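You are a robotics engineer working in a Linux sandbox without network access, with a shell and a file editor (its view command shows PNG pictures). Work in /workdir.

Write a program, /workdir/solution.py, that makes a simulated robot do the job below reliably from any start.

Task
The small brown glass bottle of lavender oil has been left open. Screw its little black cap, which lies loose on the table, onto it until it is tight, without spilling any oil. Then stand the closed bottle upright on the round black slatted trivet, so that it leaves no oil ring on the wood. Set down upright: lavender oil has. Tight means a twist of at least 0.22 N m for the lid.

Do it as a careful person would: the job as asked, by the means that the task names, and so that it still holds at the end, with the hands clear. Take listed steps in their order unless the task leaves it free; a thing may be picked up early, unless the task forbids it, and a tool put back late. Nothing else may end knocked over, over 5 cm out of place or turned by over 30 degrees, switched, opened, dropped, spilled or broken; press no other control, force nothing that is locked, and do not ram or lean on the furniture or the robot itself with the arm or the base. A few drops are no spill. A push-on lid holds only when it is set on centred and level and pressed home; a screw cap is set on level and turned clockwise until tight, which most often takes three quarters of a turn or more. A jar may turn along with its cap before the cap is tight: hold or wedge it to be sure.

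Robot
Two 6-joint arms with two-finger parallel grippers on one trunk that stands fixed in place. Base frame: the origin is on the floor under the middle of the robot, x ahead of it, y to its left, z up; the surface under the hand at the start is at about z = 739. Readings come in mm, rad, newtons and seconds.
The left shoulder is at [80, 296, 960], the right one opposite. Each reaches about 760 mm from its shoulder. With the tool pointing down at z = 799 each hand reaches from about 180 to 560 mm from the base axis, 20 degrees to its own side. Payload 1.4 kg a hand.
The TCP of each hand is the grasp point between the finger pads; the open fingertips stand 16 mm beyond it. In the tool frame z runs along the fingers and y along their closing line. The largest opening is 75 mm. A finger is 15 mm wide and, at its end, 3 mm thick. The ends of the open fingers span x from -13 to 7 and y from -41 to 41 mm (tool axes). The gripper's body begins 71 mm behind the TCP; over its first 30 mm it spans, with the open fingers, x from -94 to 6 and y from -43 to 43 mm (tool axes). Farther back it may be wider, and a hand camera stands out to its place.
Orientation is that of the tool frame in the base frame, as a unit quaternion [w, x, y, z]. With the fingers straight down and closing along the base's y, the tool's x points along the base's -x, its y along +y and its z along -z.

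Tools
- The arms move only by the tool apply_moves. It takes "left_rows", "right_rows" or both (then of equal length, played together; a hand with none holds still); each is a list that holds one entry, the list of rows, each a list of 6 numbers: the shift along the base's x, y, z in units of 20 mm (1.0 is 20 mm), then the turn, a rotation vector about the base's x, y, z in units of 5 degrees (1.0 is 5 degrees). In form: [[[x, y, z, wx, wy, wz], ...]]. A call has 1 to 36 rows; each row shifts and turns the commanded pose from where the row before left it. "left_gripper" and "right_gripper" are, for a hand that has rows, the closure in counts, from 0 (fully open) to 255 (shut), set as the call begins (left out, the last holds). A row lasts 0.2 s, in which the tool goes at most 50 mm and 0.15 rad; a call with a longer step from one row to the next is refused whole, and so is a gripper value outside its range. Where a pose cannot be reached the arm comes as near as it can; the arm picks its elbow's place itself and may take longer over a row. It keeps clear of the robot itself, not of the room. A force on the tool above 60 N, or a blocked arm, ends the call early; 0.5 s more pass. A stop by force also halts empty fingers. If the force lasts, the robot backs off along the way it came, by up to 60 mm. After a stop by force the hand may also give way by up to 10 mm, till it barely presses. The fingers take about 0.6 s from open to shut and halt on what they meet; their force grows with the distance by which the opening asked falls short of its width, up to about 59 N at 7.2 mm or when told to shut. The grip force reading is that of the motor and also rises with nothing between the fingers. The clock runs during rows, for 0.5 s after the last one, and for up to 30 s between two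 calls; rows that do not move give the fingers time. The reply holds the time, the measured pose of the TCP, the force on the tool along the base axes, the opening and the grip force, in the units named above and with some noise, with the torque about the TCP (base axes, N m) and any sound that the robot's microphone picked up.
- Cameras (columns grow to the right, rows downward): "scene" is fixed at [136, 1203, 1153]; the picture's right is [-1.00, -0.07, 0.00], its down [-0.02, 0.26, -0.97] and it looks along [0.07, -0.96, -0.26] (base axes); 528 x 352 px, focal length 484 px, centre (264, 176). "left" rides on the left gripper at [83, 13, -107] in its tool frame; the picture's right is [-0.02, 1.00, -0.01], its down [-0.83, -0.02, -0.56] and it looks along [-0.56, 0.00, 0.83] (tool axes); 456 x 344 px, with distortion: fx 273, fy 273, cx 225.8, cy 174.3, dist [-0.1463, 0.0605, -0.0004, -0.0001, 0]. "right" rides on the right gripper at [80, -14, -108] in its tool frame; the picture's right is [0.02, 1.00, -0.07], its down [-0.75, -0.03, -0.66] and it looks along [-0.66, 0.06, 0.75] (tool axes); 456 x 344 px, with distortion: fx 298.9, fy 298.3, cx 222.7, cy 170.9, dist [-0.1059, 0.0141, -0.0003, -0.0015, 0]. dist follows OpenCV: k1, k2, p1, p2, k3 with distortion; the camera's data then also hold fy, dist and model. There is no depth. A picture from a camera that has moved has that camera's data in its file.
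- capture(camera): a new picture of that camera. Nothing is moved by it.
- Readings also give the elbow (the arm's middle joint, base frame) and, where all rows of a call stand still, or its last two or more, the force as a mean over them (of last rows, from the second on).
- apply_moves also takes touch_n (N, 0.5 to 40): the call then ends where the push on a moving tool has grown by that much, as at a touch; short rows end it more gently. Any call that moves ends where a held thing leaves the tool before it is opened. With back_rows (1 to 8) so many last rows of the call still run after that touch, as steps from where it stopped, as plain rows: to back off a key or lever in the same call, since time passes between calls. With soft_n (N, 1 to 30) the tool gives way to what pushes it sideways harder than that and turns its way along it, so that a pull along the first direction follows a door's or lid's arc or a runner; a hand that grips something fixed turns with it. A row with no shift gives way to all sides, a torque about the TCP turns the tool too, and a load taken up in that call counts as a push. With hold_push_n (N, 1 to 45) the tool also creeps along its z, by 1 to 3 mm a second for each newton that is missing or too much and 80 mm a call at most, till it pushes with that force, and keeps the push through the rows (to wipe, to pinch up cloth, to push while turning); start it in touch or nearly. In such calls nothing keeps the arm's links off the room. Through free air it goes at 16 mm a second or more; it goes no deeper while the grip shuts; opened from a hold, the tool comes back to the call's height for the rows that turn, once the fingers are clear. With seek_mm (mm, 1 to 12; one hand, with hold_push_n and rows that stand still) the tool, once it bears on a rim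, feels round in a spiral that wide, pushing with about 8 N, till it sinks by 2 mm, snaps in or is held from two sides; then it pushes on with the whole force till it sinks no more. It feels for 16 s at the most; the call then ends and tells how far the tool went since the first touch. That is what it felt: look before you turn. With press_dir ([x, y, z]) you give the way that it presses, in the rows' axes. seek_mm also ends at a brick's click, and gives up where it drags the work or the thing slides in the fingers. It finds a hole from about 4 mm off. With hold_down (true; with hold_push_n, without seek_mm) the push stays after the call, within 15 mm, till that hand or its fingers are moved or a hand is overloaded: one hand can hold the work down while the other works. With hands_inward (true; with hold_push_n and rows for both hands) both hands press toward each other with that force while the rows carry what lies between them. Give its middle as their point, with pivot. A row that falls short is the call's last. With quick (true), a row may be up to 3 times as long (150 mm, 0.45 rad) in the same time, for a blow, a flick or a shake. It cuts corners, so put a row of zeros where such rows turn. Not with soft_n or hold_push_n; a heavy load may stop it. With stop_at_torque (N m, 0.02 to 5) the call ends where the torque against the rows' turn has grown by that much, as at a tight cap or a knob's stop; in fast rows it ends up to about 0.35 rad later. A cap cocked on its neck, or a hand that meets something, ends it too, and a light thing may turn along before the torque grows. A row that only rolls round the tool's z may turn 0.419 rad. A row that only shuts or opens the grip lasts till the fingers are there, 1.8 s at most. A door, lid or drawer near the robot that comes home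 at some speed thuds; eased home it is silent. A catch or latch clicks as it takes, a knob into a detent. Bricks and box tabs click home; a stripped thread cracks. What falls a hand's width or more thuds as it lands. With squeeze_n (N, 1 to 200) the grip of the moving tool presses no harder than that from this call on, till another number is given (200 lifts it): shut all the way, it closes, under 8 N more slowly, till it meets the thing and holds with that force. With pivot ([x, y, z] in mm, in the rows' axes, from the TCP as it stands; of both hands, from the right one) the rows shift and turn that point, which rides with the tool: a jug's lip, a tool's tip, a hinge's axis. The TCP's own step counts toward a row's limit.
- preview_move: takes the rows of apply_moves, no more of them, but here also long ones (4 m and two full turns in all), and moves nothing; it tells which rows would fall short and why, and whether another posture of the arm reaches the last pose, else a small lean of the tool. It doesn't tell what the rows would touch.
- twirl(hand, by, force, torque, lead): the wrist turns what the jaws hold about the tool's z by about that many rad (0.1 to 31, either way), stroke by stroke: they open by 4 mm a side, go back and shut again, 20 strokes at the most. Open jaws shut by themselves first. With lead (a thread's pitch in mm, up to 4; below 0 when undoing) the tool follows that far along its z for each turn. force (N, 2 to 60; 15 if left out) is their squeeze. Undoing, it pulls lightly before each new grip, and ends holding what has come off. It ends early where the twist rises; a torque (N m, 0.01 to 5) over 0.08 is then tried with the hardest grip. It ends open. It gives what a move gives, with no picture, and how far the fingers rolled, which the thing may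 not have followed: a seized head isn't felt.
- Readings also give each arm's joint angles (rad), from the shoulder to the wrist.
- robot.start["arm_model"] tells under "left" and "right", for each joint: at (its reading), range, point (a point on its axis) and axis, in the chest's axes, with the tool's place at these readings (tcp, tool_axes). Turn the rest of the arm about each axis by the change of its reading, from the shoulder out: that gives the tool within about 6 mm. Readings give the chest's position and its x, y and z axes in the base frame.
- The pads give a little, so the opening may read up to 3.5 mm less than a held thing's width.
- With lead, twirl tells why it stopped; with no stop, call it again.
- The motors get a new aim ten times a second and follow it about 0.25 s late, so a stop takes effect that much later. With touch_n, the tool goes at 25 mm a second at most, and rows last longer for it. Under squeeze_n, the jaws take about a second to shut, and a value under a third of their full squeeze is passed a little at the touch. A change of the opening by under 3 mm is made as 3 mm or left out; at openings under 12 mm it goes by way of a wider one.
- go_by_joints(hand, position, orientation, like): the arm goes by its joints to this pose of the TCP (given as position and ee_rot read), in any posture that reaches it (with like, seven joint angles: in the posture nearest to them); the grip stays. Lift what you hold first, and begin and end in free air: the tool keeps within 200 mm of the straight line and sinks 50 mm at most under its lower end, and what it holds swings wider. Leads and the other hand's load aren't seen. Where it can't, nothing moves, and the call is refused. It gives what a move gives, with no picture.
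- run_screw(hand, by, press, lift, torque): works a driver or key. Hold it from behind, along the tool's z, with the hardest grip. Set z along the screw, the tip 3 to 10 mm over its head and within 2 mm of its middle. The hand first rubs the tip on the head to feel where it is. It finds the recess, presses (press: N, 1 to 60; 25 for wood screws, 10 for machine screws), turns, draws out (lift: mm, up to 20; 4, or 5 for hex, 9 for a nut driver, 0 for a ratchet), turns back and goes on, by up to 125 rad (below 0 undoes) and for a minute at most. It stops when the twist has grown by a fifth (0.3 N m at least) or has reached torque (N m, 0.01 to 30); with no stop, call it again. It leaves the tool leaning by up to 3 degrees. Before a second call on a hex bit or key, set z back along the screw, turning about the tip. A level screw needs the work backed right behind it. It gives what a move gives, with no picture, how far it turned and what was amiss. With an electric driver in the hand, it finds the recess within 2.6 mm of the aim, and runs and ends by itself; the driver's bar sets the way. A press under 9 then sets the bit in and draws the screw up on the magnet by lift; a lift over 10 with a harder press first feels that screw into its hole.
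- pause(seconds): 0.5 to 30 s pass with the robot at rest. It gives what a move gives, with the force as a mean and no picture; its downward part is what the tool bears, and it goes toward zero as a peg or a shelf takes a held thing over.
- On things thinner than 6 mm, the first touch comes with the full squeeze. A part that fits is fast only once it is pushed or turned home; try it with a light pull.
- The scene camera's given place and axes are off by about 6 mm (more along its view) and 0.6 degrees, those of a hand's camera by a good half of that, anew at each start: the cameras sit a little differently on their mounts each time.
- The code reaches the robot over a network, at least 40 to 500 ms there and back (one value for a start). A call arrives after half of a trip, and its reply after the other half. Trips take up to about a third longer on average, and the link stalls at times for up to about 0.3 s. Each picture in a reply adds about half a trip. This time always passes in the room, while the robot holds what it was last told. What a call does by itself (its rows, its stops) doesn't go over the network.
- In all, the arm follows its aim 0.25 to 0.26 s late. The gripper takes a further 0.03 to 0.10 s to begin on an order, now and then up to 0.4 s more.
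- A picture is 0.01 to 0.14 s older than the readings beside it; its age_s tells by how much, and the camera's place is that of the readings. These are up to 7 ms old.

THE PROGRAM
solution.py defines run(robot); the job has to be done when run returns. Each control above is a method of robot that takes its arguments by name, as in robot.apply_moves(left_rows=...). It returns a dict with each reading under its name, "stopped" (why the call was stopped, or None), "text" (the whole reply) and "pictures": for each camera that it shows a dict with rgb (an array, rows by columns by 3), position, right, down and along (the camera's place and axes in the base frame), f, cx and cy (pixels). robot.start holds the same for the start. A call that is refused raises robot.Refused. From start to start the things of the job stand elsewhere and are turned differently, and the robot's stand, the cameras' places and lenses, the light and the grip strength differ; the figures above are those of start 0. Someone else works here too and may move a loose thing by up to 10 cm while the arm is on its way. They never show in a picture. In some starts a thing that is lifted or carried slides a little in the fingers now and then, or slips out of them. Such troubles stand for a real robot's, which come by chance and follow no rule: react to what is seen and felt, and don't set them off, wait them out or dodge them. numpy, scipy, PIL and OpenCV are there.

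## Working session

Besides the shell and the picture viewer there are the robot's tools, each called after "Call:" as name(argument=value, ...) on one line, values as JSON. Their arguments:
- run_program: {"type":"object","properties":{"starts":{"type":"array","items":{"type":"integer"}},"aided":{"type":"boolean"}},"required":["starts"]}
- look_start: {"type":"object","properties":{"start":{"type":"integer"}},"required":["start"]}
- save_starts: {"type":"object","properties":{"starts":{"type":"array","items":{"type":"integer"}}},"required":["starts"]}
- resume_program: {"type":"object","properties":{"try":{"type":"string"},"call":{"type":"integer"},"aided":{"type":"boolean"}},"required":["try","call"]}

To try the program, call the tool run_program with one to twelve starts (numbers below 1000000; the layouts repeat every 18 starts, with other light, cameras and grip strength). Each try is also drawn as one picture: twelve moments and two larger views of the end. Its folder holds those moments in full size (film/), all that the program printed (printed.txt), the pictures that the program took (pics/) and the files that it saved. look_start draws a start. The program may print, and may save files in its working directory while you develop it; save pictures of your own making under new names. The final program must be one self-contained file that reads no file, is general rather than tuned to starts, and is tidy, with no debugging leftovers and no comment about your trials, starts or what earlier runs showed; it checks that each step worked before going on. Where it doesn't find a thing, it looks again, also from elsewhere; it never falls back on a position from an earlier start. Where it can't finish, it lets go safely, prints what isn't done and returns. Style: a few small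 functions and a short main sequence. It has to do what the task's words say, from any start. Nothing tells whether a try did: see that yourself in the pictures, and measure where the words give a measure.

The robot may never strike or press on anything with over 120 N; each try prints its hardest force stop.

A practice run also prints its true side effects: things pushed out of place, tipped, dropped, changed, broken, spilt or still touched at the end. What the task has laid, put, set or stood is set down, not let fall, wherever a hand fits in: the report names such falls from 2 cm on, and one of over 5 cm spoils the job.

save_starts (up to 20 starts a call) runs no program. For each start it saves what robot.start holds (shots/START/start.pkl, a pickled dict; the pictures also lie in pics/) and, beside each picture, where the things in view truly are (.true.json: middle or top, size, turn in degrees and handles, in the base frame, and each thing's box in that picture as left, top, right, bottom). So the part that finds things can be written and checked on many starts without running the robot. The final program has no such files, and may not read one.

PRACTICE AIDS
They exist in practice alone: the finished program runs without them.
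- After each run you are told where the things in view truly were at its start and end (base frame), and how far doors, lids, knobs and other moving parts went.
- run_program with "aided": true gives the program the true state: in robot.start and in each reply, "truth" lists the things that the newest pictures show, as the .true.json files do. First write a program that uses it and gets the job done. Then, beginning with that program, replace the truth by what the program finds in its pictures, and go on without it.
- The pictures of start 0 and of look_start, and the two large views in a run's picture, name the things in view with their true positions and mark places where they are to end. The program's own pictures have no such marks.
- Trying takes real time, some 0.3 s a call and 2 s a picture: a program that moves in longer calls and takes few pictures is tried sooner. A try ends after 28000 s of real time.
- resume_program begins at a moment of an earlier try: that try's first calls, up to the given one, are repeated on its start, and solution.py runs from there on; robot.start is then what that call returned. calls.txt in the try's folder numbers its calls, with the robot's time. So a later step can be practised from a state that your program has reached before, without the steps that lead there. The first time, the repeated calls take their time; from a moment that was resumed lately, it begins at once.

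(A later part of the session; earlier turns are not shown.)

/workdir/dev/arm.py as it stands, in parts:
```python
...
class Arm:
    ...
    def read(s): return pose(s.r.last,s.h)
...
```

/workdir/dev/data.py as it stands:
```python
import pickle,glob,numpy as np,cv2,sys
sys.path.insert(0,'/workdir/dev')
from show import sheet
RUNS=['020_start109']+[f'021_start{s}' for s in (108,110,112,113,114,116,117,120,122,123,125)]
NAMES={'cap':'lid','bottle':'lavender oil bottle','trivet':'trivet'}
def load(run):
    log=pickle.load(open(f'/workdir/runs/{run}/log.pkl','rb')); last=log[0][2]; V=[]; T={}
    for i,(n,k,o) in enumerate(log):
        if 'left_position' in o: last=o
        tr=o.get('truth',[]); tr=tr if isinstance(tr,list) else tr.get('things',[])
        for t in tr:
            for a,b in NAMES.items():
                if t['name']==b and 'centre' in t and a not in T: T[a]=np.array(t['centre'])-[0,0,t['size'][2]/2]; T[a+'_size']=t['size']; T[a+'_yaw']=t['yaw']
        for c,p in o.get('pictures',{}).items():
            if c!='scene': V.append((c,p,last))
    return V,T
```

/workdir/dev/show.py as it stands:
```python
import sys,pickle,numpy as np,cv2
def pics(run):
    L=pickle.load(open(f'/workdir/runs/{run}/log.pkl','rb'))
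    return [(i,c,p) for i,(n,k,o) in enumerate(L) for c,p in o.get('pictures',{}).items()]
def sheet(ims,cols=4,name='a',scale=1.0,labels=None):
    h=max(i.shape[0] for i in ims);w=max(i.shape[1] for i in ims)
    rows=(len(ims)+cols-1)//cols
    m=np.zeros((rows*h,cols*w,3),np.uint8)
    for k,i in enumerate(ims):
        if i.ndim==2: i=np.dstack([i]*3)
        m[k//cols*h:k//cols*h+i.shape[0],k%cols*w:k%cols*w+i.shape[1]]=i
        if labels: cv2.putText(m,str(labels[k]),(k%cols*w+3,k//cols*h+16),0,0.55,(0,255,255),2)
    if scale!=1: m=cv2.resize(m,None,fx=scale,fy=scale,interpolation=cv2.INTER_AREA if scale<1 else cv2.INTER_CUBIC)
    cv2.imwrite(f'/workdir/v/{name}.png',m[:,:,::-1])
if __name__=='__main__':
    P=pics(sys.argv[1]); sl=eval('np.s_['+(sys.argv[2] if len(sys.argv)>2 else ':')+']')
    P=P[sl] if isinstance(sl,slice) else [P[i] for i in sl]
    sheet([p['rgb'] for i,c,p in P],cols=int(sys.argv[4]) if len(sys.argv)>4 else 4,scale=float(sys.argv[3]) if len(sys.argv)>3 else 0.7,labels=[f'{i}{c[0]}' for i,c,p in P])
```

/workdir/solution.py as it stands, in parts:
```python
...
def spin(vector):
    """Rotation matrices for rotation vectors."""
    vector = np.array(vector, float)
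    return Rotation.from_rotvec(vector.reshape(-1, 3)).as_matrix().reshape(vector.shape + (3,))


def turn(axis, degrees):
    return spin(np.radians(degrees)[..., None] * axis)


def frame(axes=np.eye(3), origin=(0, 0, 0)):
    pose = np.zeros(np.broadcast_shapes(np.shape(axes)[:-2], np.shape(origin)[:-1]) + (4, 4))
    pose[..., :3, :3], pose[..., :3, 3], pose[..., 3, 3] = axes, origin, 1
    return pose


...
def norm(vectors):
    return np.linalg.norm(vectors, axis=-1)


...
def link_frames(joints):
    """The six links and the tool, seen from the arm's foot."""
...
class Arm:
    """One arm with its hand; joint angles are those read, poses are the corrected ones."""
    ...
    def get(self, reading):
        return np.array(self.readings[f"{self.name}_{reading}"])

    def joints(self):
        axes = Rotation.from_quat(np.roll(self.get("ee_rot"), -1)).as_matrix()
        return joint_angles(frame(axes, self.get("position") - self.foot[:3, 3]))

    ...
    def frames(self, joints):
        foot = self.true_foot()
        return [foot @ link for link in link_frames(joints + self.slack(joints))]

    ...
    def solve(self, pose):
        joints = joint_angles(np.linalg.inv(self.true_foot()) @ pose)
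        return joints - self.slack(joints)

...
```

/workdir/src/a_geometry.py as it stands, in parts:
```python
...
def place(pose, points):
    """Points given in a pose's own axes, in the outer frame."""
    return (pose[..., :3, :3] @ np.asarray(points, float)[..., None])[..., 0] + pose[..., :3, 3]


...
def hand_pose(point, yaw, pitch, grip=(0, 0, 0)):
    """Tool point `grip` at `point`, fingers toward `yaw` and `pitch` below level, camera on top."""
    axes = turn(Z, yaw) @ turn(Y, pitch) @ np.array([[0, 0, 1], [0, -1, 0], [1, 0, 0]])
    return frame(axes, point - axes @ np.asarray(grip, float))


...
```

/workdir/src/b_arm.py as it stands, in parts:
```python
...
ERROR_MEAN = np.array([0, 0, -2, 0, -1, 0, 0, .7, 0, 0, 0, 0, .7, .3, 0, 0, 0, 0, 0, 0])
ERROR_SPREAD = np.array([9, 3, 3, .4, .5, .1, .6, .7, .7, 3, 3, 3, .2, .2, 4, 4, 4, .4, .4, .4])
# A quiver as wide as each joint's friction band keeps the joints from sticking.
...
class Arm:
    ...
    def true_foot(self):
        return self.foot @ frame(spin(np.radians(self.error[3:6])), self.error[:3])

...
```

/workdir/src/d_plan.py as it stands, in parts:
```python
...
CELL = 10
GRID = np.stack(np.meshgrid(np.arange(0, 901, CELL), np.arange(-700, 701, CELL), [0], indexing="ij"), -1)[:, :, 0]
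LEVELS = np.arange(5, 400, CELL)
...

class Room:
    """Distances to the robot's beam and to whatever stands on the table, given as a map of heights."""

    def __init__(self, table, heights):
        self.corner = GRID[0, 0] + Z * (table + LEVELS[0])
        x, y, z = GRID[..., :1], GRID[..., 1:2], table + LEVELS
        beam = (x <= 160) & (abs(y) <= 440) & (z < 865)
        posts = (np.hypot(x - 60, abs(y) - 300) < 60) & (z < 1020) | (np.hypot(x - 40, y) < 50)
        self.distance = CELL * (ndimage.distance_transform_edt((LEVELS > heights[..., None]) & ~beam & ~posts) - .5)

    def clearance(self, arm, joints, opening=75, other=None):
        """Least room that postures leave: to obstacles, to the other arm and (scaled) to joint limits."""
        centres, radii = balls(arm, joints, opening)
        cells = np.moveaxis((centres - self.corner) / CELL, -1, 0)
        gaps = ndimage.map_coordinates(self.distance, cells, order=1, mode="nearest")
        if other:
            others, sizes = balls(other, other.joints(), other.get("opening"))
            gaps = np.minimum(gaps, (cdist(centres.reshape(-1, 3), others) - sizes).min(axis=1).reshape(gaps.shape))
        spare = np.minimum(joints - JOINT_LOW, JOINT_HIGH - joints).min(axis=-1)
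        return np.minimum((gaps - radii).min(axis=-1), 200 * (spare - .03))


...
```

View /workdir/v/a.png

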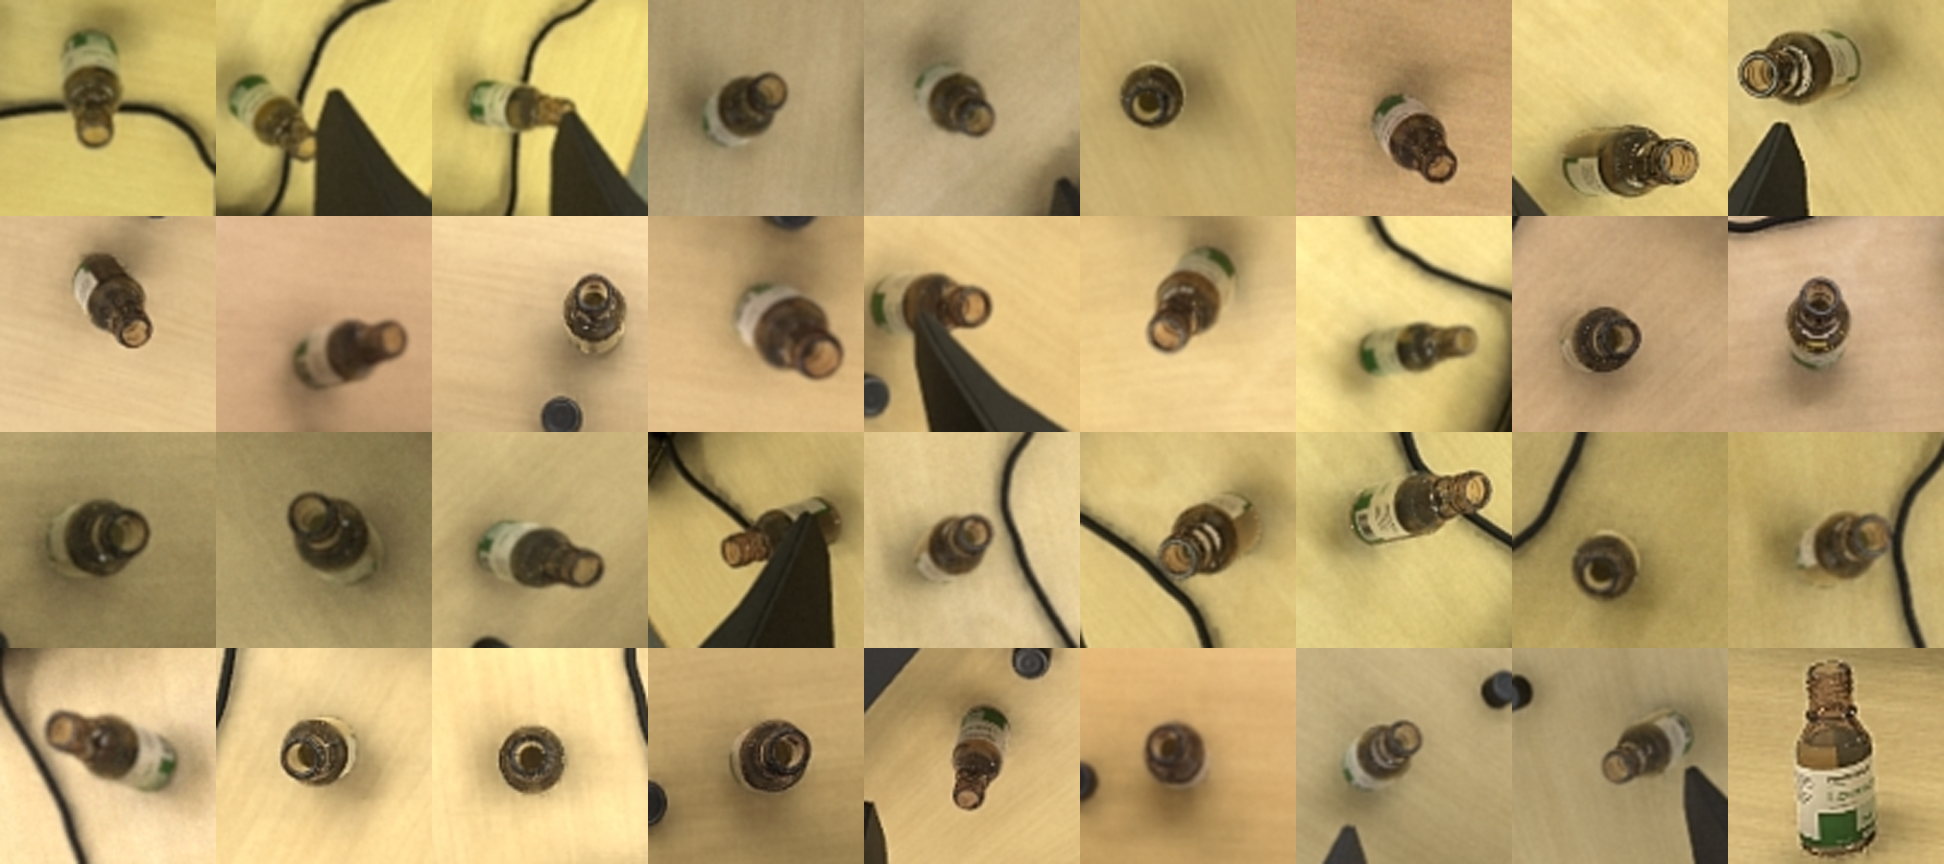

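```bash
cd /workdir && cat > src/c_vision.py <<'E'


# ---------------------------------------------------------------- seeing

NORMALS = (turn(Z, np.arange(0, 360, 10)) @ X)[:, :2]
FINGERTIPS = np.array([[4.5, -39, 16], [4.5, 39, 16]])


@dataclass(eq=False)
class Thing:
    """A round thing: the (radius, height) profile of its dark part, and where it stands."""
    name: str
    profile: tuple
    brown: bool = False
    foot: np.ndarray = None
    size: float = 1

    def middle(self):
        return Z * np.mean([height for _, height in self.profile])

    def surface(self):
        ring = turn(Z, np.arange(0, 360, 4)) @ X
        return np.vstack([ring * radius * self.size + Z * height for radius, height in self.profile])


def sample(image, pixels, order=1):
    return ndimage.map_coordinates(image, [pixels[..., 1] - .5, pixels[..., 0] - .5], order=order, cval=np.nan)


class View:
    """A hand camera's picture, with light and tints measured against the wooden table."""

    def __init__(self, arm, picture):
        self.arm, self.joints, self.opening = arm, arm.joints(), arm.get("opening")
        axes = Rotation.from_matrix(np.column_stack([picture[k] for k in ("right", "down", "along")])).as_matrix()
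        self.mount = np.linalg.inv(arm.foot @ link_frames(self.joints)[-1]) @ frame(axes, picture["position"])
        self.focal = np.array([picture["f"], picture.get("fy", picture["f"])])
        self.centre = np.array([picture["cx"], picture["cy"]])
        self.lens = np.array(picture.get("dist", np.zeros(5)), float)
        red, green, blue = np.moveaxis(np.log(cv2.GaussianBlur(np.float32(picture["rgb"]), (0, 0), .7) + 12), -1, 0)
        tones = np.stack([(red + green) / 2, red - green, green - blue])
        wood = np.median(tones[:, (tones[0] > np.percentile(tones[0], 60)) & (tones[2] >= np.percentile(tones[2], 60))], axis=1)
        self.light, self.red, self.yellow = tones[0] - wood[0], tones[1] - wood[1], tones[2] / wood[2]

    def true_mount(self):
        return self.mount @ frame(spin(np.radians(self.arm.error[17:])), self.arm.error[14:17])

    def camera(self):
        return self.arm.frames(self.joints)[-1] @ self.true_mount()

    def project(self, points, camera=None):
        camera = self.camera() if camera is None else camera
        local = (points - camera[:3, 3]) @ camera[:3, :3]
        x, y = np.moveaxis(local[..., :2] / np.maximum(local[..., 2:], 1), -1, 0)
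        k1, k2, p1, p2, k3 = self.lens
        r2 = np.minimum(x * x + y * y, 2)
        gain = 1 + r2 * (k1 + r2 * (k2 + r2 * k3)) + 2 * (p1 * y + p2 * x) * (r2 < 2)
        return np.stack([x * gain + p2 * r2, y * gain + p1 * r2], axis=-1) * self.focal + self.centre

    def point_at(self, pixel, z):
        """Where the line of sight through a pixel is at height z."""
        camera = self.camera()
        flat = cv2.undistortPoints(((pixel - self.centre) / self.focal)[None, None], np.eye(3), self.lens)
        ray = camera[:3, :3] @ np.append(flat, 1)
        return camera[:3, 3] + ray * (z - camera[2, 3]) / ray[2]


@dataclass
class Sighting:
    view: View
    foot: np.ndarray
    pixel: np.ndarray
    size: float
    score: float


def outline(view, thing, foot):
    """The pixel of the thing's middle, and from there the outermost pixel along each of NORMALS."""
    pixels = view.project(foot + np.vstack([thing.middle(), thing.surface()]))
    return pixels[0], pixels[np.argmax(pixels @ NORMALS.T, axis=0)] - pixels[0]


def match(view, thing, foot, reach):
    """Slide the outline by up to `reach` mm to where it best parts dark from bright; gives score and foot."""
    middle, rim = outline(view, thing, foot)
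    radius = (rim * NORMALS).sum(axis=1).mean()
    if radius < 4 or np.isnan(sample(view.light, middle[None] + .3 * (view.centre - middle))[0]):
        return 0, foot
    band = np.clip(.16 * radius, 1.5, 6)
    steps = np.arange(0, reach * radius / thing.profile[0][0], band)
    spots = middle + np.stack(np.meshgrid(*[np.union1d(steps, -steps)] * 2), axis=-1).reshape(-1, 1, 2)
    inside, outside = (sample(view.light, spots + rim + way * band * NORMALS, 0) for way in (-1, 1))
    scores = np.nan_to_num(np.clip((outside - inside) / .5, -1, 1) * (outside > -1.1)).mean(axis=1)
    return scores.max(), view.point_at(spots[scores.argmax(), 0], (foot + thing.middle())[2]) - thing.middle()


def fit_edges(view, thing, foot):
    """Fit the outline's place and size to the nearest edges; the score is the share of it that is borne out."""
    size = 1
    for span in (.3, .2, .1):
        middle, rim = outline(view, thing, foot)
        support = (rim * NORMALS).sum(axis=1)
        width = max(span * min(support.mean(), 35), 2)
        offsets = np.linspace(-width, width, 41)
        probes = (middle + size * rim)[:, None] + offsets[:, None] * NORMALS[:, None]
        inside, outside = (np.exp(sample(view.light, probes + way * NORMALS[:, None])) for way in (-1, 1))
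        rise = np.nan_to_num(outside - inside)
        found, clear = offsets[rise.argmax(axis=1)], rise.max(axis=1) > .08
        terms, fit = np.column_stack([NORMALS, support / support.mean()]), np.zeros(3)
        for tolerance in (width, width / 2, width / 4, width / 5):
            weights = clear / (1 + ((found - terms @ fit) / tolerance)**2)**2
            fit = np.linalg.solve(terms.T * weights @ terms + np.diag([.01, .01, .3]), terms.T * weights @ found)
        pixel, size = middle + fit[:2], size + fit[2] / support.mean()
        foot = view.point_at(pixel, (foot + thing.middle())[2]) - thing.middle()
    agree = clear & (abs(found - terms @ fit) < .6 + .02 * support.mean())
    inner = pixel + size * rim * (1 - 3 / thing.profile[0][0])
    tint = np.nanmedian(np.append(10 * sample(view.red, inner) + sample(view.yellow, inner), 0))
    alike = (tint > .3) == thing.brown and abs(size - 1) < .2
    s = Sighting(view, foot, pixel, size * thing.size, agree.mean() * alike); s.tint = tint; s.agree = agree.mean()
    return s


def sight(view, thing, feet, reach):
    """The best sighting of the thing within `reach` mm of any of the given places."""
    matches = sorted((match(view, thing, foot, reach) for foot in feet), key=lambda m: -m[0])
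    sightings = [fit_edges(view, thing, foot) for score, foot in matches[:4] if score > .3]
    return max(sightings, key=lambda s: s.score, default=Sighting(view, feet[0], None, 1, 0))
E
cat > dev/build.sh <<'E'
cd /workdir; cat src/*.py "$@" > solution.py
E
echo "def run(robot): pass" > dev/norun.py
cat > dev/t4.py <<'E'
from data import *
import time
for f in sorted(glob.glob('/workdir/src/[abcd]*.py')): exec(open(f).read())
np.set_printoptions(precision=1, suppress=True, linewidth=170)
TH=dict(cap=Thing('cap',((12,0),(12,17.5))),bottle=Thing('bottle',((16,38),(16,47),(13.5,54),(9,77),(8.5,80)),True),trivet=Thing('trivet',((90,12),(90,16))))
rows=[]
for run in RUNS:
    V,T=load(run); t0=time.time()
    feet=[np.array([x,y,739.]) for x in range(200,800,80) for y in range(-480,481,80)]
    out={k:[] for k in TH}
    for i,(c,p,o) in enumerate(V):
        v=View(Arm(None,o,c),p)
        for k,t in TH.items():
            s=sight(v,t,feet,45); tr=T.get(k,np.array([705,15,743.])); d=norm(s.foot-tr)
            if s.pixel is not None and s.agree>.45: out[k].append(f"{'' if d<50 else 'X'}{s.agree:.2f}/{s.tint:.1f}".replace('0.','.')); rows.append((k,d<50,s.agree,s.tint,s.size))
    if run in RUNS[:4]+RUNS[-1:]:
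        print(run,round(time.time()-t0,1))
        for k in out: print('  ',k,' '.join(out[k]))
for k in TH:
    for g in (True,False):
        a=np.array([r[2:] for r in rows if r[0]==k and r[1]==g]); 
        if len(a): print(k,g,len(a),np.percentile(a,[0,10,50,90,100],axis=0).T.round(2).tolist())
E
cd dev && python3 t4.py
```

```text
020_start109 12.3
   cap X.61/.2 1.00/-.5 1.00/-.5 1.00/-.5 .94/-.7 .83/-.7 .92/-.7 1.00/-.0 X.47/.5 X.56/1.8 1.00/-.2 1.00/-.3 1.00/.0 X.61/1.8 1.00/-.0
   bottle .92/1.7 X.61/1.0 X.53/1.3 .81/1.5 X.58/1.1 .94/1.9 .78/1.8 .89/1.5 X.47/.6 .81/1.6 X.47/.7 X.61/.8 X.58/.8
   trivet .97/-.8 .50/.3 .53/.0 .53/-.3
021_start108 7.8
   cap X.47/2.5 .97/-.3 X.58/1.7 1.00/-.5 1.00/-.7 X.50/-.4 1.00/-.4 .94/-.6 1.00/-.5 1.00/-.4 1.00/-.8 1.00/-.5
   bottle X.47/1.3 .69/2.1 .94/1.9 .92/2.0 1.00/1.6 .97/1.4 .92/2.1 X.56/-.0 .92/1.6 .92/2.1 .78/1.8 .72/2.0
   trivet .58/-.8 .92/-.6 .47/-.4 .56/-.1 X.61/.2
021_start110 8.0
   cap X.53/.9 X.61/-.6 1.00/-.4 1.00/-.6 1.00/-.6 1.00/.0 .64/-.6 1.00/-.5 1.00/-.5 1.00/-.3 1.00/-.5 1.00/-.4
   bottle 1.00/1.9 .86/1.5 .94/1.7 .97/1.1 .97/1.8 .97/1.3 .92/1.7 X.53/4.3 .89/1.6 .86/1.5 .83/1.9 .94/1.2 .97/1.1
   trivet X.47/-.0 .47/-.2 .61/-.5 .64/-.2 .58/-.5 .78/-.4 .78/-.4
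021_start112 7.4
   cap .97/-.4 X.61/.9 X.58/.1 .97/-.7 1.00/-.3 X.56/1.4 1.00/-.3 X.58/.4 1.00/-.4 1.00/-.8 1.00/-.4 1.00/-.1 1.00/-.4 .92/-.5
   bottle .58/1.8 X.67/.3 .53/1.2 .94/1.5 .69/1.6 .69/1.7 .75/1.9 X.69/.7 .97/1.7 .75/1.9 .97/1.5 .69/2.4 .97/1.5 .64/1.9
   trivet .56/-.6 X.47/-.6 .67/-.5 .53/-.1 .78/-.6 .86/-.2 .61/-.1
021_start125 7.7
   cap X.56/-.2 1.00/-.1 X.56/1.9 1.00/.0 X.47/-4.4 1.00/-.3 1.00/-.2 1.00/-.4 1.00/-.2 1.00/-.6 1.00/-.6 1.00/.0 1.00/-.8 1.00/-.6
   bottle X.56/-1.1 .97/1.2 .72/1.1 .83/1.7 X.58/.1 1.00/1.4 .86/1.6 1.00/1.2 .75/1.6 .86/1.8 X.53/-1.0 .94/1.6 .86/1.8 .97/1.6 .78/1.6
   trivet .69/-.3 X.69/.4 .47/-.7 .69/-.5
cap True 133 [[0.64, 0.94, 1.0, 1.0, 1.0], [-0.84, -0.69, -0.43, -0.04, 0.06], [0.85, 0.91, 0.95, 0.97, 0.99]]
cap False 30 [[0.47, 0.47, 0.56, 0.61, 0.67], [-4.36, -0.45, 0.47, 1.86, 2.49], [0.72, 0.85, 1.02, 1.16, 1.22]]
bottle True 126 [[0.47, 0.69, 0.92, 1.0, 1.0], [0.44, 1.17, 1.61, 2.02, 2.52], [0.9, 0.94, 0.98, 1.01, 1.09]]
bottle False 24 [[0.47, 0.47, 0.56, 0.65, 0.75], [-1.06, -0.87, 0.5, 1.3, 4.32], [0.68, 0.91, 1.0, 1.11, 1.14]]
trivet True 60 [[0.47, 0.5, 0.6, 0.78, 0.97], [-0.83, -0.67, -0.37, -0.03, 0.64], [0.9, 0.93, 1.01, 1.11, 1.16]]
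trivet False 6 [[0.47, 0.47, 0.56, 0.65, 0.69], [-0.64, -0.32, 0.3, 0.71, 0.97], [0.84, 0.85, 0.93, 0.98, 1.0]]
```

```bash
cd /workdir && python3 - <<'E'
s=open('src/c_vision.py').read()
s=s.replace("""    alike = (tint > .3) == thing.brown and abs(size - 1) < .2
    s = Sighting(view, foot, pixel, size * thing.size, agree.mean() * alike); s.tint = tint; s.agree = agree.mean()
    return s
""","""    alike = (tint > .5) == thing.brown and abs(size - 1) < .17
    return Sighting(view, foot, pixel, size * thing.size, agree.mean() * alike)
""")
s=s.replace("""    brown: bool = False
    foot: np.ndarray = None
    size: float = 1
""","""    sure: float
    brown: bool = False
    foot: np.ndarray = None
    size: float = 1
    sightings: tuple = ()
""")
s+='''

def find_fingertips(views):
    """Pixels of the open fingertips: the ends of what stays dark in all of one hand's views."""
    rows, columns = np.nonzero(cv2.resize(np.max([view.light for view in views], axis=0), None, fx=3, fy=3) < -.6)
    dark = (np.column_stack([columns, rows]) + .5) / 3
    tips = []
    for tip in FINGERTIPS:
        end, back = views[0].project(np.array([tip, tip * [1, 1.04, 0]]), views[0].mount)
        near = dark[norm(dark - end) < 30]
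        along = near @ (end - back) / norm(end - back)
        tips.append(near[along > along.max() - 1].mean(axis=0) if len(near) else end)
    return np.array(tips)


def calibrate(arms, views, things, table):
    """Fit the arms' errors, the things' places and the table's height to all sightings; gives that height."""
    groups = [[view for view in views if view.arm is arm and view.opening > 73] for arm in arms]
    tips = [(group[0], find_fingertips(group)) for group in groups]

    def misfits(values):
        for arm, part in zip(arms, values[:40].reshape(2, -1)):
            arm.error = ERROR_MEAN + ERROR_SPREAD * part
        errors = [np.ravel(view.project(FINGERTIPS, view.true_mount()) - pixels) / 1.5 for view, pixels in tips]
        for thing, spot in zip(things, values[41:].reshape(-1, 2)):
            thing.foot = np.append(spot, values[40])
            errors += [(s.view.project(thing.foot + thing.middle()) - s.pixel) * s.score**3 / .7 for s in thing.sightings]
        errors = np.concatenate(errors)
        return np.concatenate([errors / (1 + (errors / 3)**2)**.3, values[:40], [(values[40] - TABLE) / 10]])

    start = [(arm.error - ERROR_MEAN) / ERROR_SPREAD for arm in arms] + [[table]] + [thing.foot[:2] for thing in things]
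    values = least_squares(misfits, np.concatenate(start), ftol=1e-3, max_nfev=25).x
    misfits(values)
    return values[40]
'''
s=s.replace("NORMALS = (turn","TABLE = 739\nNORMALS = (turn")
open('src/c_vision.py','w').write(s)
E
cat > dev/t5.py <<'E'
from data import *
import time
for f in sorted(glob.glob('/workdir/src/[abcd]*.py')): exec(open(f).read())
np.set_printoptions(precision=1, suppress=True, linewidth=200)
def solve(run):
    TH=dict(cap=Thing('cap',((11.6,0),(11.6,17.5)),.8),bottle=Thing('bottle',((16,38),(16,47),(13.5,54),(9,77),(8.5,80)),.7,True),trivet=Thing('trivet',((90,12),(90,16)),.5))
    V,T=load(run); rd={}; rd.update(V[0][2]); A={c:Arm(None,rd,c) for c in ('left','right')}; views=[]
    feet=[np.array([x,y,739.]) for x in range(200,800,80) for y in range(-480,481,80)]
    for c,p,o in V: rd.update(o); views.append(View(A[c],p)); views[-1].rgb=p['rgb']
    for t in TH.values():
        S=[s for s in (sight(v,t,feet,45) for v in views) if s.score>t.sure]; F=np.array([s.foot for s in S]); near=cdist(F,F)<60
        b=(near@[s.score for s in S]).argmax(); t.sightings=[s for s,n in zip(S,near[b]) if n]; t.foot=F[near[b]].mean(0)
    tz=739
    for it in range(2):
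        tz=calibrate(list(A.values()),views,list(TH.values()),tz)
        if it==0:
          for t in TH.values():
            t.sightings=[s for s in (sight(v,t,[t.foot],5) for v in views) if s.score>t.sure]; t.size=np.median([s.size for s in t.sightings])
    return A,views,TH,T,tz
if __name__=='__main__':
  ALL={}
  for run in RUNS:
    t0=time.time(); A,views,TH,T,tz=ALL[run]=solve(run)
    print(run,round(time.time()-t0),' '.join(f"{k} n{len(t.sightings)} e{t.foot-T.get(k,t.foot)} r{np.median([norm(s.view.project(t.foot+t.middle())-s.pixel) for s in t.sightings]):.2f} s{t.size*2*t.profile[0][0]/T.get(k+'_size',[24])[0]:.2f}" for k,t in TH.items()))
    for a in A.values(): print('    ',a.error)
  pickle.dump(ALL,open('/tmp/all.pkl','wb'))
E
cd dev && python3 t5.py
```

```text
020_start109 13 cap n11 e[ 8.5 -3.4 -2.3] r0.41 s0.93 bottle n7 e[10.2 -6.4 -2.3] r0.67 s0.96 trivet n5 e[10.7 -1.9 -2.8] r0.39 s1.02
     [ 4.7  0.4 -2.2  0.1 -0.6  0.   0.2  0.7 -0.5 -1.1 -2.1 -0.6  0.6  0.4  0.  -1.5  9.5 -0.1  0.2  0.2]
     [-4.7 -0.4 -1.1 -0.1 -0.9 -0.  -0.   0.7 -0.3 -2.7 -1.  -4.   0.7  0.3 -0.5 -0.9 -0.8 -0.   0.2  0.1]
021_start108 8 cap n9 e[-0.4 -5.2 -2.8] r0.40 s0.93 bottle n10 e[ 0.5 -4.8 -2.8] r0.39 s0.97 trivet n4 e[ 0.9 -2.8 -2.3] r1.30 s1.01
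     [13.   0.3 -2.6 -0.1 -0.7  0.   0.1  1.   0.3  2.5 -1.1 -1.6  0.8  0.2  3.   0.   1.9 -0.   0.2  0. ]
     [-13.   -0.3  -1.2  -0.   -0.6   0.    0.5   0.7  -0.5  -2.4  -2.6  -3.6   0.6   0.4  -0.8  -1.6   6.   -0.2  -0.1   0. ]
021_start110 8 cap n9 e[-6.4 -2.5 -0.5] r0.30 s0.94 bottle n12 e[-5.4 -3.1 -0.5] r0.33 s0.98 trivet n5 e[-6.5 -2.3 -1. ] r0.40 s1.01
     [ 0.6 -1.3 -2.7 -0.  -0.8 -0.  -0.1  0.9  0.   1.6  1.1 -3.   0.7  0.2  2.6  0.2  1.9  0.1 -0.2 -0.2]
     [-0.6  1.3 -1.7  0.1 -0.8  0.   0.1  1.  -0.1  0.8 -1.  -5.2  0.7  0.3 -2.7 -1.8 -3.2 -0.  -0.1 -0.1]
021_start112 8 cap n12 e[ 9.2  2.1 -6.3] r0.54 s0.94 bottle n11 e[ 9.3  2.4 -6.3] r0.78 s0.97 trivet n6 e[ 7.1  4.4 -6.3] r0.93 s1.01
     [ 7.7 -0.3 -2.7  0.  -1.1 -0.  -0.   1.   0.2  0.7  1.9  0.8  0.7  0.3 -0.9 -2.2  1.9  0.1  0.1  0.2]
     [-7.7  0.3 -1.   0.2 -0.6  0.   0.4  0.9 -0.  -4.3  0.  -2.2  0.6  0.2 -0.9  0.3 -0.1  0.2  0.2  0. ]Traceback (most recent call last):
  File "/workdir/dev/t5.py", line 23, in <module>
    t0=time.time(); A,views,TH,T,tz=ALL[run]=solve(run)
                                             ~~~~~^^^^^
  File "/workdir/dev/t5.py", line 11, in solve
    S=[s for s in (sight(v,t,feet,45) for v in views) if s.score>t.sure]; F=np.array([s.foot for s in S]); near=cdist(F,F)<60
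                                                                                                                ~~~~~^^^^^
    raise ValueError('XA must be a 2-dimensional array.')
ValueError: XA must be a 2-dimensional array.
```

```bash
cd /workdir && python3 - <<'E'
s=open('src/b_arm.py').read()
s=s.replace("        return self.foot @ frame(spin(np.radians(self.error[3:6])), self.error[:3])","        shift = self.error[:3] + self.error[9] * np.array([3.7, 0, -.9])\n        return self.foot @ frame(spin(np.radians(self.error[3:6])), shift)")
s=s.replace("np.array([9, 3, 3, .4","np.array([4, 3, 3, .4")
open('src/b_arm.py','w').write(s)
s=open('src/d_plan.py').read()
s=s.replace('''class Room:''','''def height_map(views, table):
    """How high things can be over each cell: a line of sight that ends on bare wood passes over them."""
    points = GRID[:, :, None] + np.outer(table + LEVELS - CELL / 2, Z)
    free = np.zeros(points.shape[:-1], bool)
    for view in views:
        wood = (abs(view.red + .02) < .06) & (abs(view.yellow - 1.04) < .26) & (view.light > -.9)
        patches, _ = ndimage.label(ndimage.binary_erosion(wood, iterations=2))
        wood = (patches > 0) & (np.bincount(patches.ravel())[patches] > 4000)
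        free |= sample(np.float32(wood), view.project(points), 0) > 0
    return np.where(free.any(axis=-1), CELL * free.argmax(axis=-1), LEVELS[-1])


class Room:''')
open('src/d_plan.py','w').write(s)
s=open('dev/t5.py').read()
s=s.replace("(90,16)),.5)","(90,16)),.4)").replace("    for a in A.values(): print('    ',a.error)\n","")
open('dev/t5.py','w').write(s)
E
cd dev && python3 t5.py; cat > t6.py <<'E'
from t5 import *
ALL=pickle.load(open('/tmp/all.pkl','rb')); ims=[]; H={}
E=np.array([a.error for A,*_ in ALL.values() for a in A.values()]); print(E.mean(0),E.std(0),sep='\n')
for run,(A,views,TH,T,tz) in ALL.items():
    t0=time.time(); h=H[run]=height_map(views,tz)
    im=cv2.applyColorMap(np.clip(np.sqrt(h/300)*255,0,255).astype(np.uint8),cv2.COLORMAP_TURBO)[::-1,::-1,::-1]; ims.append(cv2.resize(im,None,fx=4,fy=4,interpolation=0))
print(time.time()-t0); pickle.dump(H,open('/tmp/h.pkl','wb'))
sheet(ims,cols=3,labels=[int(r[9:])%18 for r in ALL])
E
python3 t6.py
```

```text
020_start109 12 cap n11 e[ 1.3 -3.3 -0.9] r0.40 s0.93 bottle n7 e[ 3.  -6.2 -0.9] r0.62 s0.96 trivet n7 e[ 3.4 -1.9 -1.4] r0.63 s1.02
021_start108 9 cap n9 e[ 0.1 -5.1 -2.7] r0.43 s0.93 bottle n10 e[ 1.  -4.6 -2.7] r0.41 s0.97 trivet n7 e[ 1.4 -3.  -2.2] r1.81 s1.00
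021_start110 9 cap n9 e[-2.1 -2.7 -1.3] r0.29 s0.94 bottle n12 e[-1.1 -3.4 -1.3] r0.32 s0.98 trivet n6 e[-1.8 -2.6 -1.8] r0.40 s1.00
021_start112 9 cap n11 e[ 1.6  1.1 -4.1] r0.65 s0.94 bottle n11 e[ 1.7  1.3 -4.1] r0.80 s0.97 trivet n9 e[ 0.6  3.1 -4.1] r0.81 s1.01
021_start113 10 cap n11 e[ 2.3 -2.8 -1.2] r0.33 s0.92 bottle n12 e[ 2.1 -2.1 -1.2] r0.40 s0.97 trivet n2 e[ 6.2 -4.5 -1.7] r0.37 s0.99
021_start114 11 cap n12 e[-4.7 -0.1 -7.7] r0.32 s0.93 bottle n11 e[-3.9 -0.8 -7.7] r0.45 s0.97 trivet n10 e[-4.1  0.8 -8.2] r0.51 s1.01
021_start116 9 cap n12 e[ 1.4 -0.4 -1.4] r0.45 s0.93 bottle n11 e[ 2.4 -0.8 -1.4] r0.36 s0.97 trivet n6 e[ 1.3  2.4 -0.9] r1.29 s1.01
021_start117 10 cap n9 e[ 1.5  1.1 -2.5] r0.28 s0.93 bottle n7 e[ 3.2  1.3 -2.5] r0.33 s0.97 trivet n3 e[-0.3  3.3 -2.5] r1.00 s1.01
021_start120 11 cap n12 e[ 1.4 -4.2 -1.6] r0.21 s0.94 bottle n9 e[ 1.5 -4.8 -1.6] r0.32 s0.96 trivet n11 e[ 1.7 -3.7 -2.1] r0.52 s1.01
021_start122 11 cap n10 e[ 1.4  1.3 -4.1] r0.35 s0.94 bottle n10 e[ 2.2  2.5 -4.1] r0.32 s0.96 trivet n3 e[ 2.6  3.  -3.6] r0.35 s1.01
021_start123 9 cap n12 e[-0.6  1.7 -4.8] r0.33 s0.94 bottle n9 e[ 0.2  1.1 -4.8] r0.43 s0.97 trivet n5 e[-2.9  2.7 -5.3] r1.92 s1.02
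021_start125 11 cap n11 e[2.5 1.7 2.5] r0.36 s0.92 bottle n11 e[2.7 1.9 2.5] r0.38 s0.96 trivet n4 e[0.4 2.7 2. ] r0.54 s0.99
[ 0.  -0.  -2.   0.  -0.8 -0.  -0.   0.8 -0.2 -0.6 -0.  -1.3  0.7  0.3 -0.5 -0.3  1.4  0.   0.1  0. ]
[1.2 0.7 0.4 0.1 0.2 0.  0.2 0.2 0.3 2.  1.2 1.8 0.1 0.1 1.8 1.8 3.7 0.1 0.2 0.1]
0.5268628597259521
```

View /workdir/v/a.png

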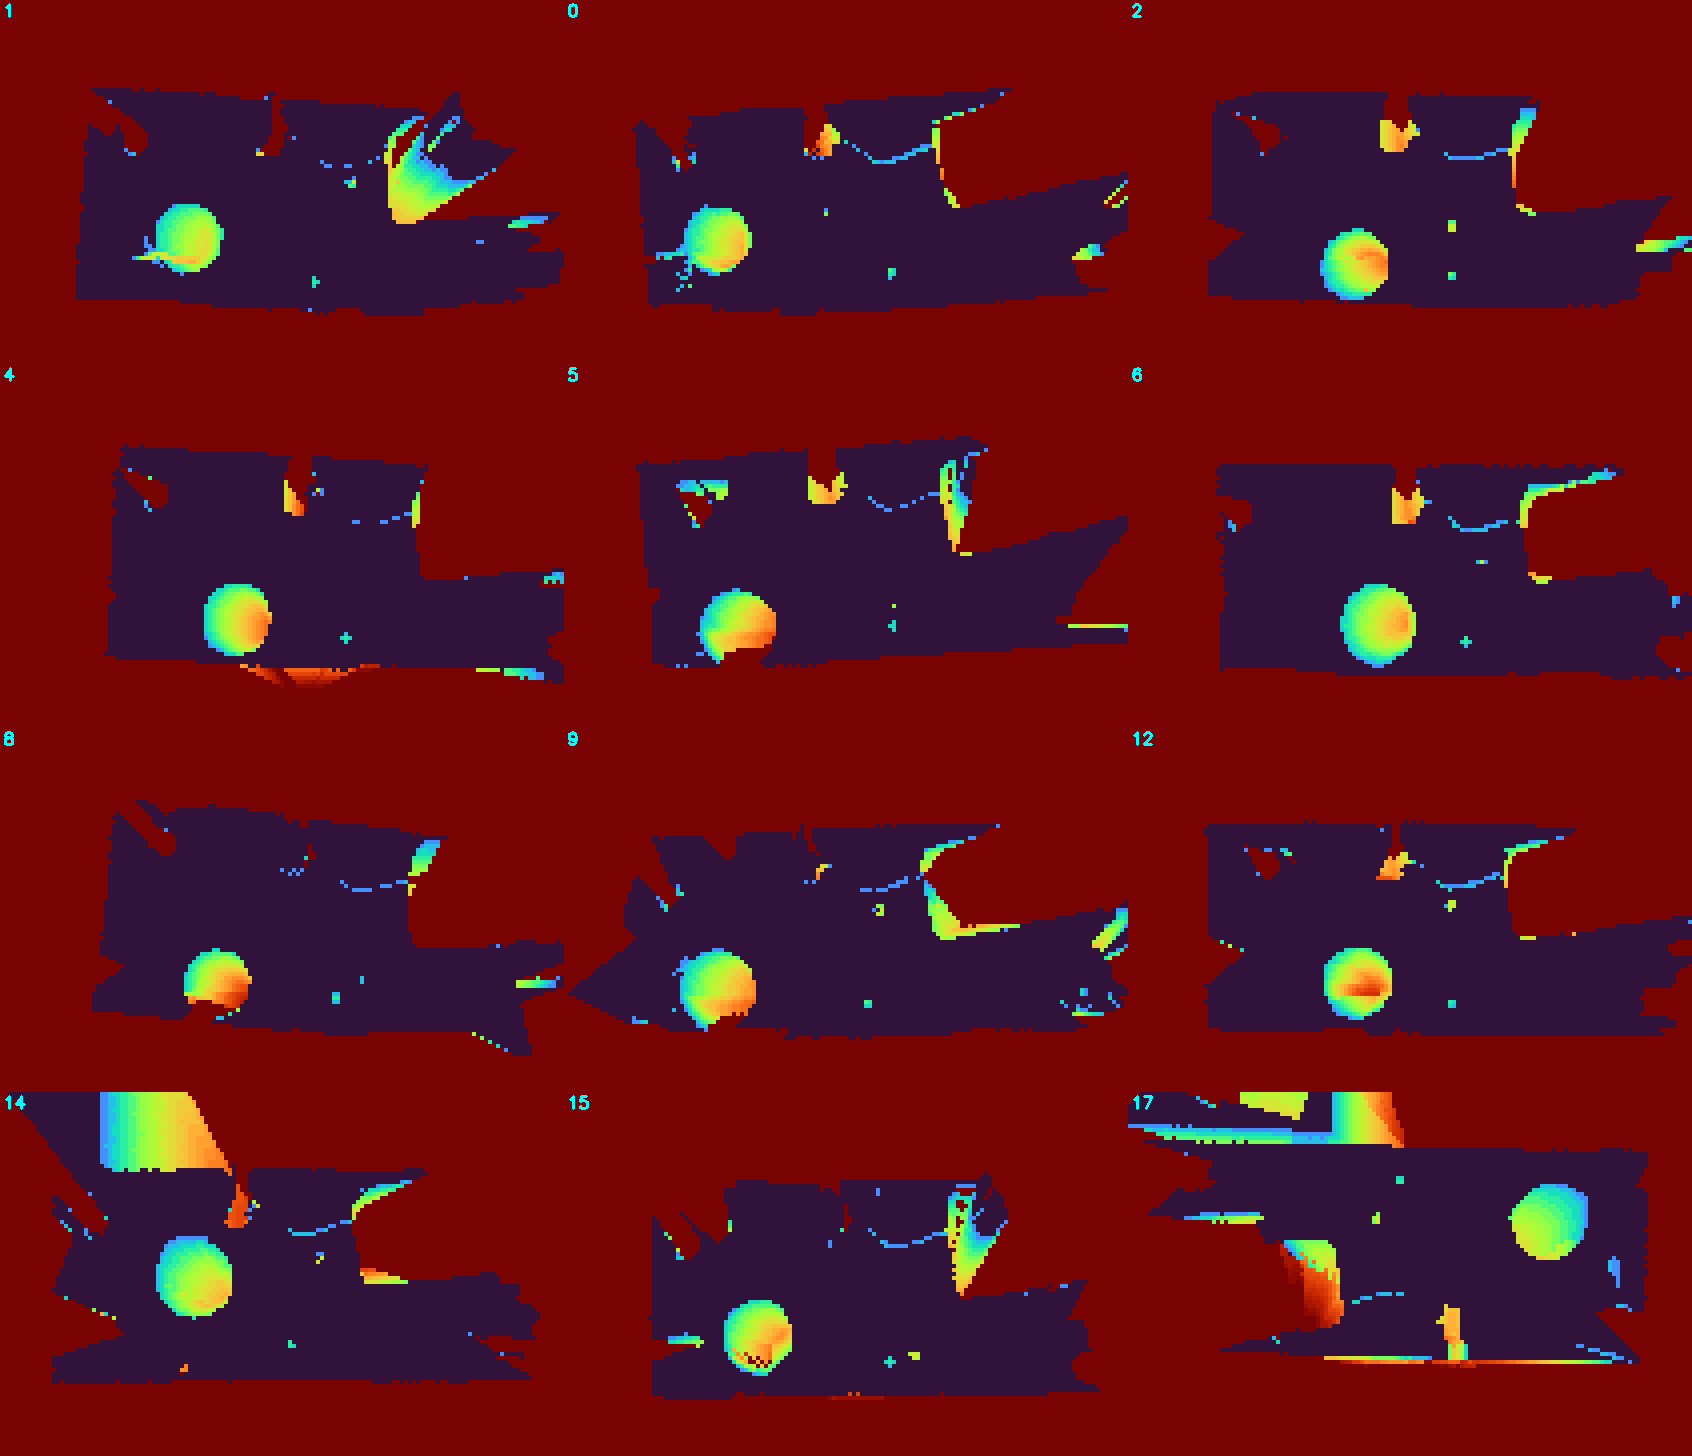

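```bash
cd /workdir/dev && cat > t7.py <<'E'
import glob,numpy as np
for f in sorted(glob.glob('/workdir/src/[a]*.py')): exec(open(f).read())
from scipy.spatial import cKDTree
np.set_printoptions(precision=0, suppress=True, linewidth=200)
def box(lo,hi,s=2.5): return np.stack(np.meshgrid(*[np.linspace(a,b,int((b-a)/s)+2) for a,b in zip(lo,hi)]),-1).reshape(-1,3)
def hand(op,side):
    P=box([-97.5,0,-71],[6,21,16.5],1.5); P=P[(P[:,2]<=np.interp(P[:,0],[-97.5,-45,-7.5],[-52,-25,16.5]))&(P[:,1]<=np.interp(P[:,2],[-52,0,16.5],[21,6,3]))]
    F=np.vstack([P+[0,op/2,0],(P+[0,op/2,0])*[1,-1,1]])
    B=box([-75,-31,-200],[-13,31,-85],3); B=B[np.hypot(B[:,0]+44,B[:,1])<30]
    C=box([-12]*3,[12]*3)@turn(Y,-37).T+[86,10*side,-115]
    return F,np.vstack([box([-94,-50,-85],[6,50,-71]),B,C,box([-20,10*side-5,-126],[80,10*side+5,-116])])
print('delta',np.arange(-135,136,15))
for hp,hh in ((40,42),(44,35),(48,28)):
  H=hand_pose(Z*hh,180,hp,[0,0,8]); HF,HB=[place(H,x) for x in hand(31,1)]; tF,tB=cKDTree(HF),cKDTree(HB); print('holder',hp,'low',HF[:,2].min().round(1))
  for cp in (55,62,70,77):
    a=[];b=[]
    for d in np.arange(-135,136,15):
        Q=hand_pose(Z*76,d,cp,[-3,0,10]); F,B=[place(Q,x) for x in hand(34,-1)]; F=F[norm(F[:,:2])<70]
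        a.append(tF.query(F[::3],distance_upper_bound=30)[0].min()); b.append(tB.query(np.vstack([F,B])[::3],distance_upper_bound=40)[0].min())
    print(' ',cp,'fing',np.array(a)[9:],'body',np.array(b))
E
python3 t7.py
```

```text
delta [-135 -120 -105  -90  -75  -60  -45  -30  -15    0   15   30   45   60   75   90  105  120  135]
holder 40 low 6.7
  55 fing [13. 10.  8.  5.  6.  5.  3.  0.  0.  0.] body [ 0.  1.  8. 18. 17. 16. 17. 18. 20. 23. 24. 25. 26. 28. 30. 22.  7.  1.  0.]
  62 fing [12. 10.  9.  8.  7.  6.  5.  2.  0.  0.] body [ 0.  1.  7. 17. 17. 15. 14. 14. 13. 13. 13. 14. 16. 20. 25. 24.  9.  0.  0.]
  70 fing [11.  9.  9.  8.  7.  7.  6.  5.  0.  0.] body [ 0.  0.  1.  7. 15. 18. 15. 13. 12. 12. 11. 11. 11. 18. 25. 22. 10.  1.  0.]
  77 fing [10.  7.  6.  6.  5.  7.  7.  6.  6.  4.] body [ 0.  0.  1.  2.  4.  9. 12. 12. 11. 10.  9. 10. 14. 20. 19. 11.  2.  2.  1.]
holder 44 low 7.4
  55 fing [16. 12. 10.  8.  8.  8.  5.  1.  0.  0.] body [ 0.  0.  4. 17. 21. 21. 21. 21. 21. 22. 22. 22. 23. 25. 26. 20.  5.  0.  0.]
  62 fing [15. 13. 12. 11.  9.  9.  8.  3.  0.  0.] body [ 0.  0.  2. 14. 19. 21. 21. 20. 20. 20. 19. 19. 18. 19. 22. 21.  6.  0.  0.]
  70 fing [14. 12. 11. 11. 10.  9.  9.  7.  2.  1.] body [ 0.  0.  1.  5. 10. 14. 19. 19. 18. 18. 17. 17. 18. 19. 22. 21.  8.  1.  0.]
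  77 fing [13. 10.  8.  9.  8.  9.  9.  8.  7.  6.] body [ 0.  0.  1.  0.  1.  2.  8. 14. 15. 15. 16. 16. 18. 18. 15. 10.  1.  0.  0.]
holder 48 low 8.1
  55 fing [18. 14. 12. 11. 10. 10.  7.  0.  0.  0.] body [ 0.  0.  1. 16. 24. 26. 27. 27. 27. 27. 27. 27. 27. 27. 26. 16.  2.  0.  0.]
  62 fing [17. 15. 13. 13. 11. 11.  9.  3.  0.  0.] body [ 0.  0.  3. 13. 16. 19. 23. 27. 26. 26. 26. 26. 25. 25. 25. 18.  3.  0.  0.]
  70 fing [16. 14. 13. 13. 12. 11. 10.  7.  2.  2.] body [ 0.  0.  0.  1.  3.  6. 11. 16. 21. 25. 24. 23. 24. 23. 21. 19.  7.  0.  0.]
  77 fing [16. 12. 10. 11. 10. 11. 10.  9.  7.  7.] body [ 0.  0.  0.  0.  1.  1.  2.  5. 11. 17. 16. 15. 14. 12. 11.  9.  1.  0.  0.]
```

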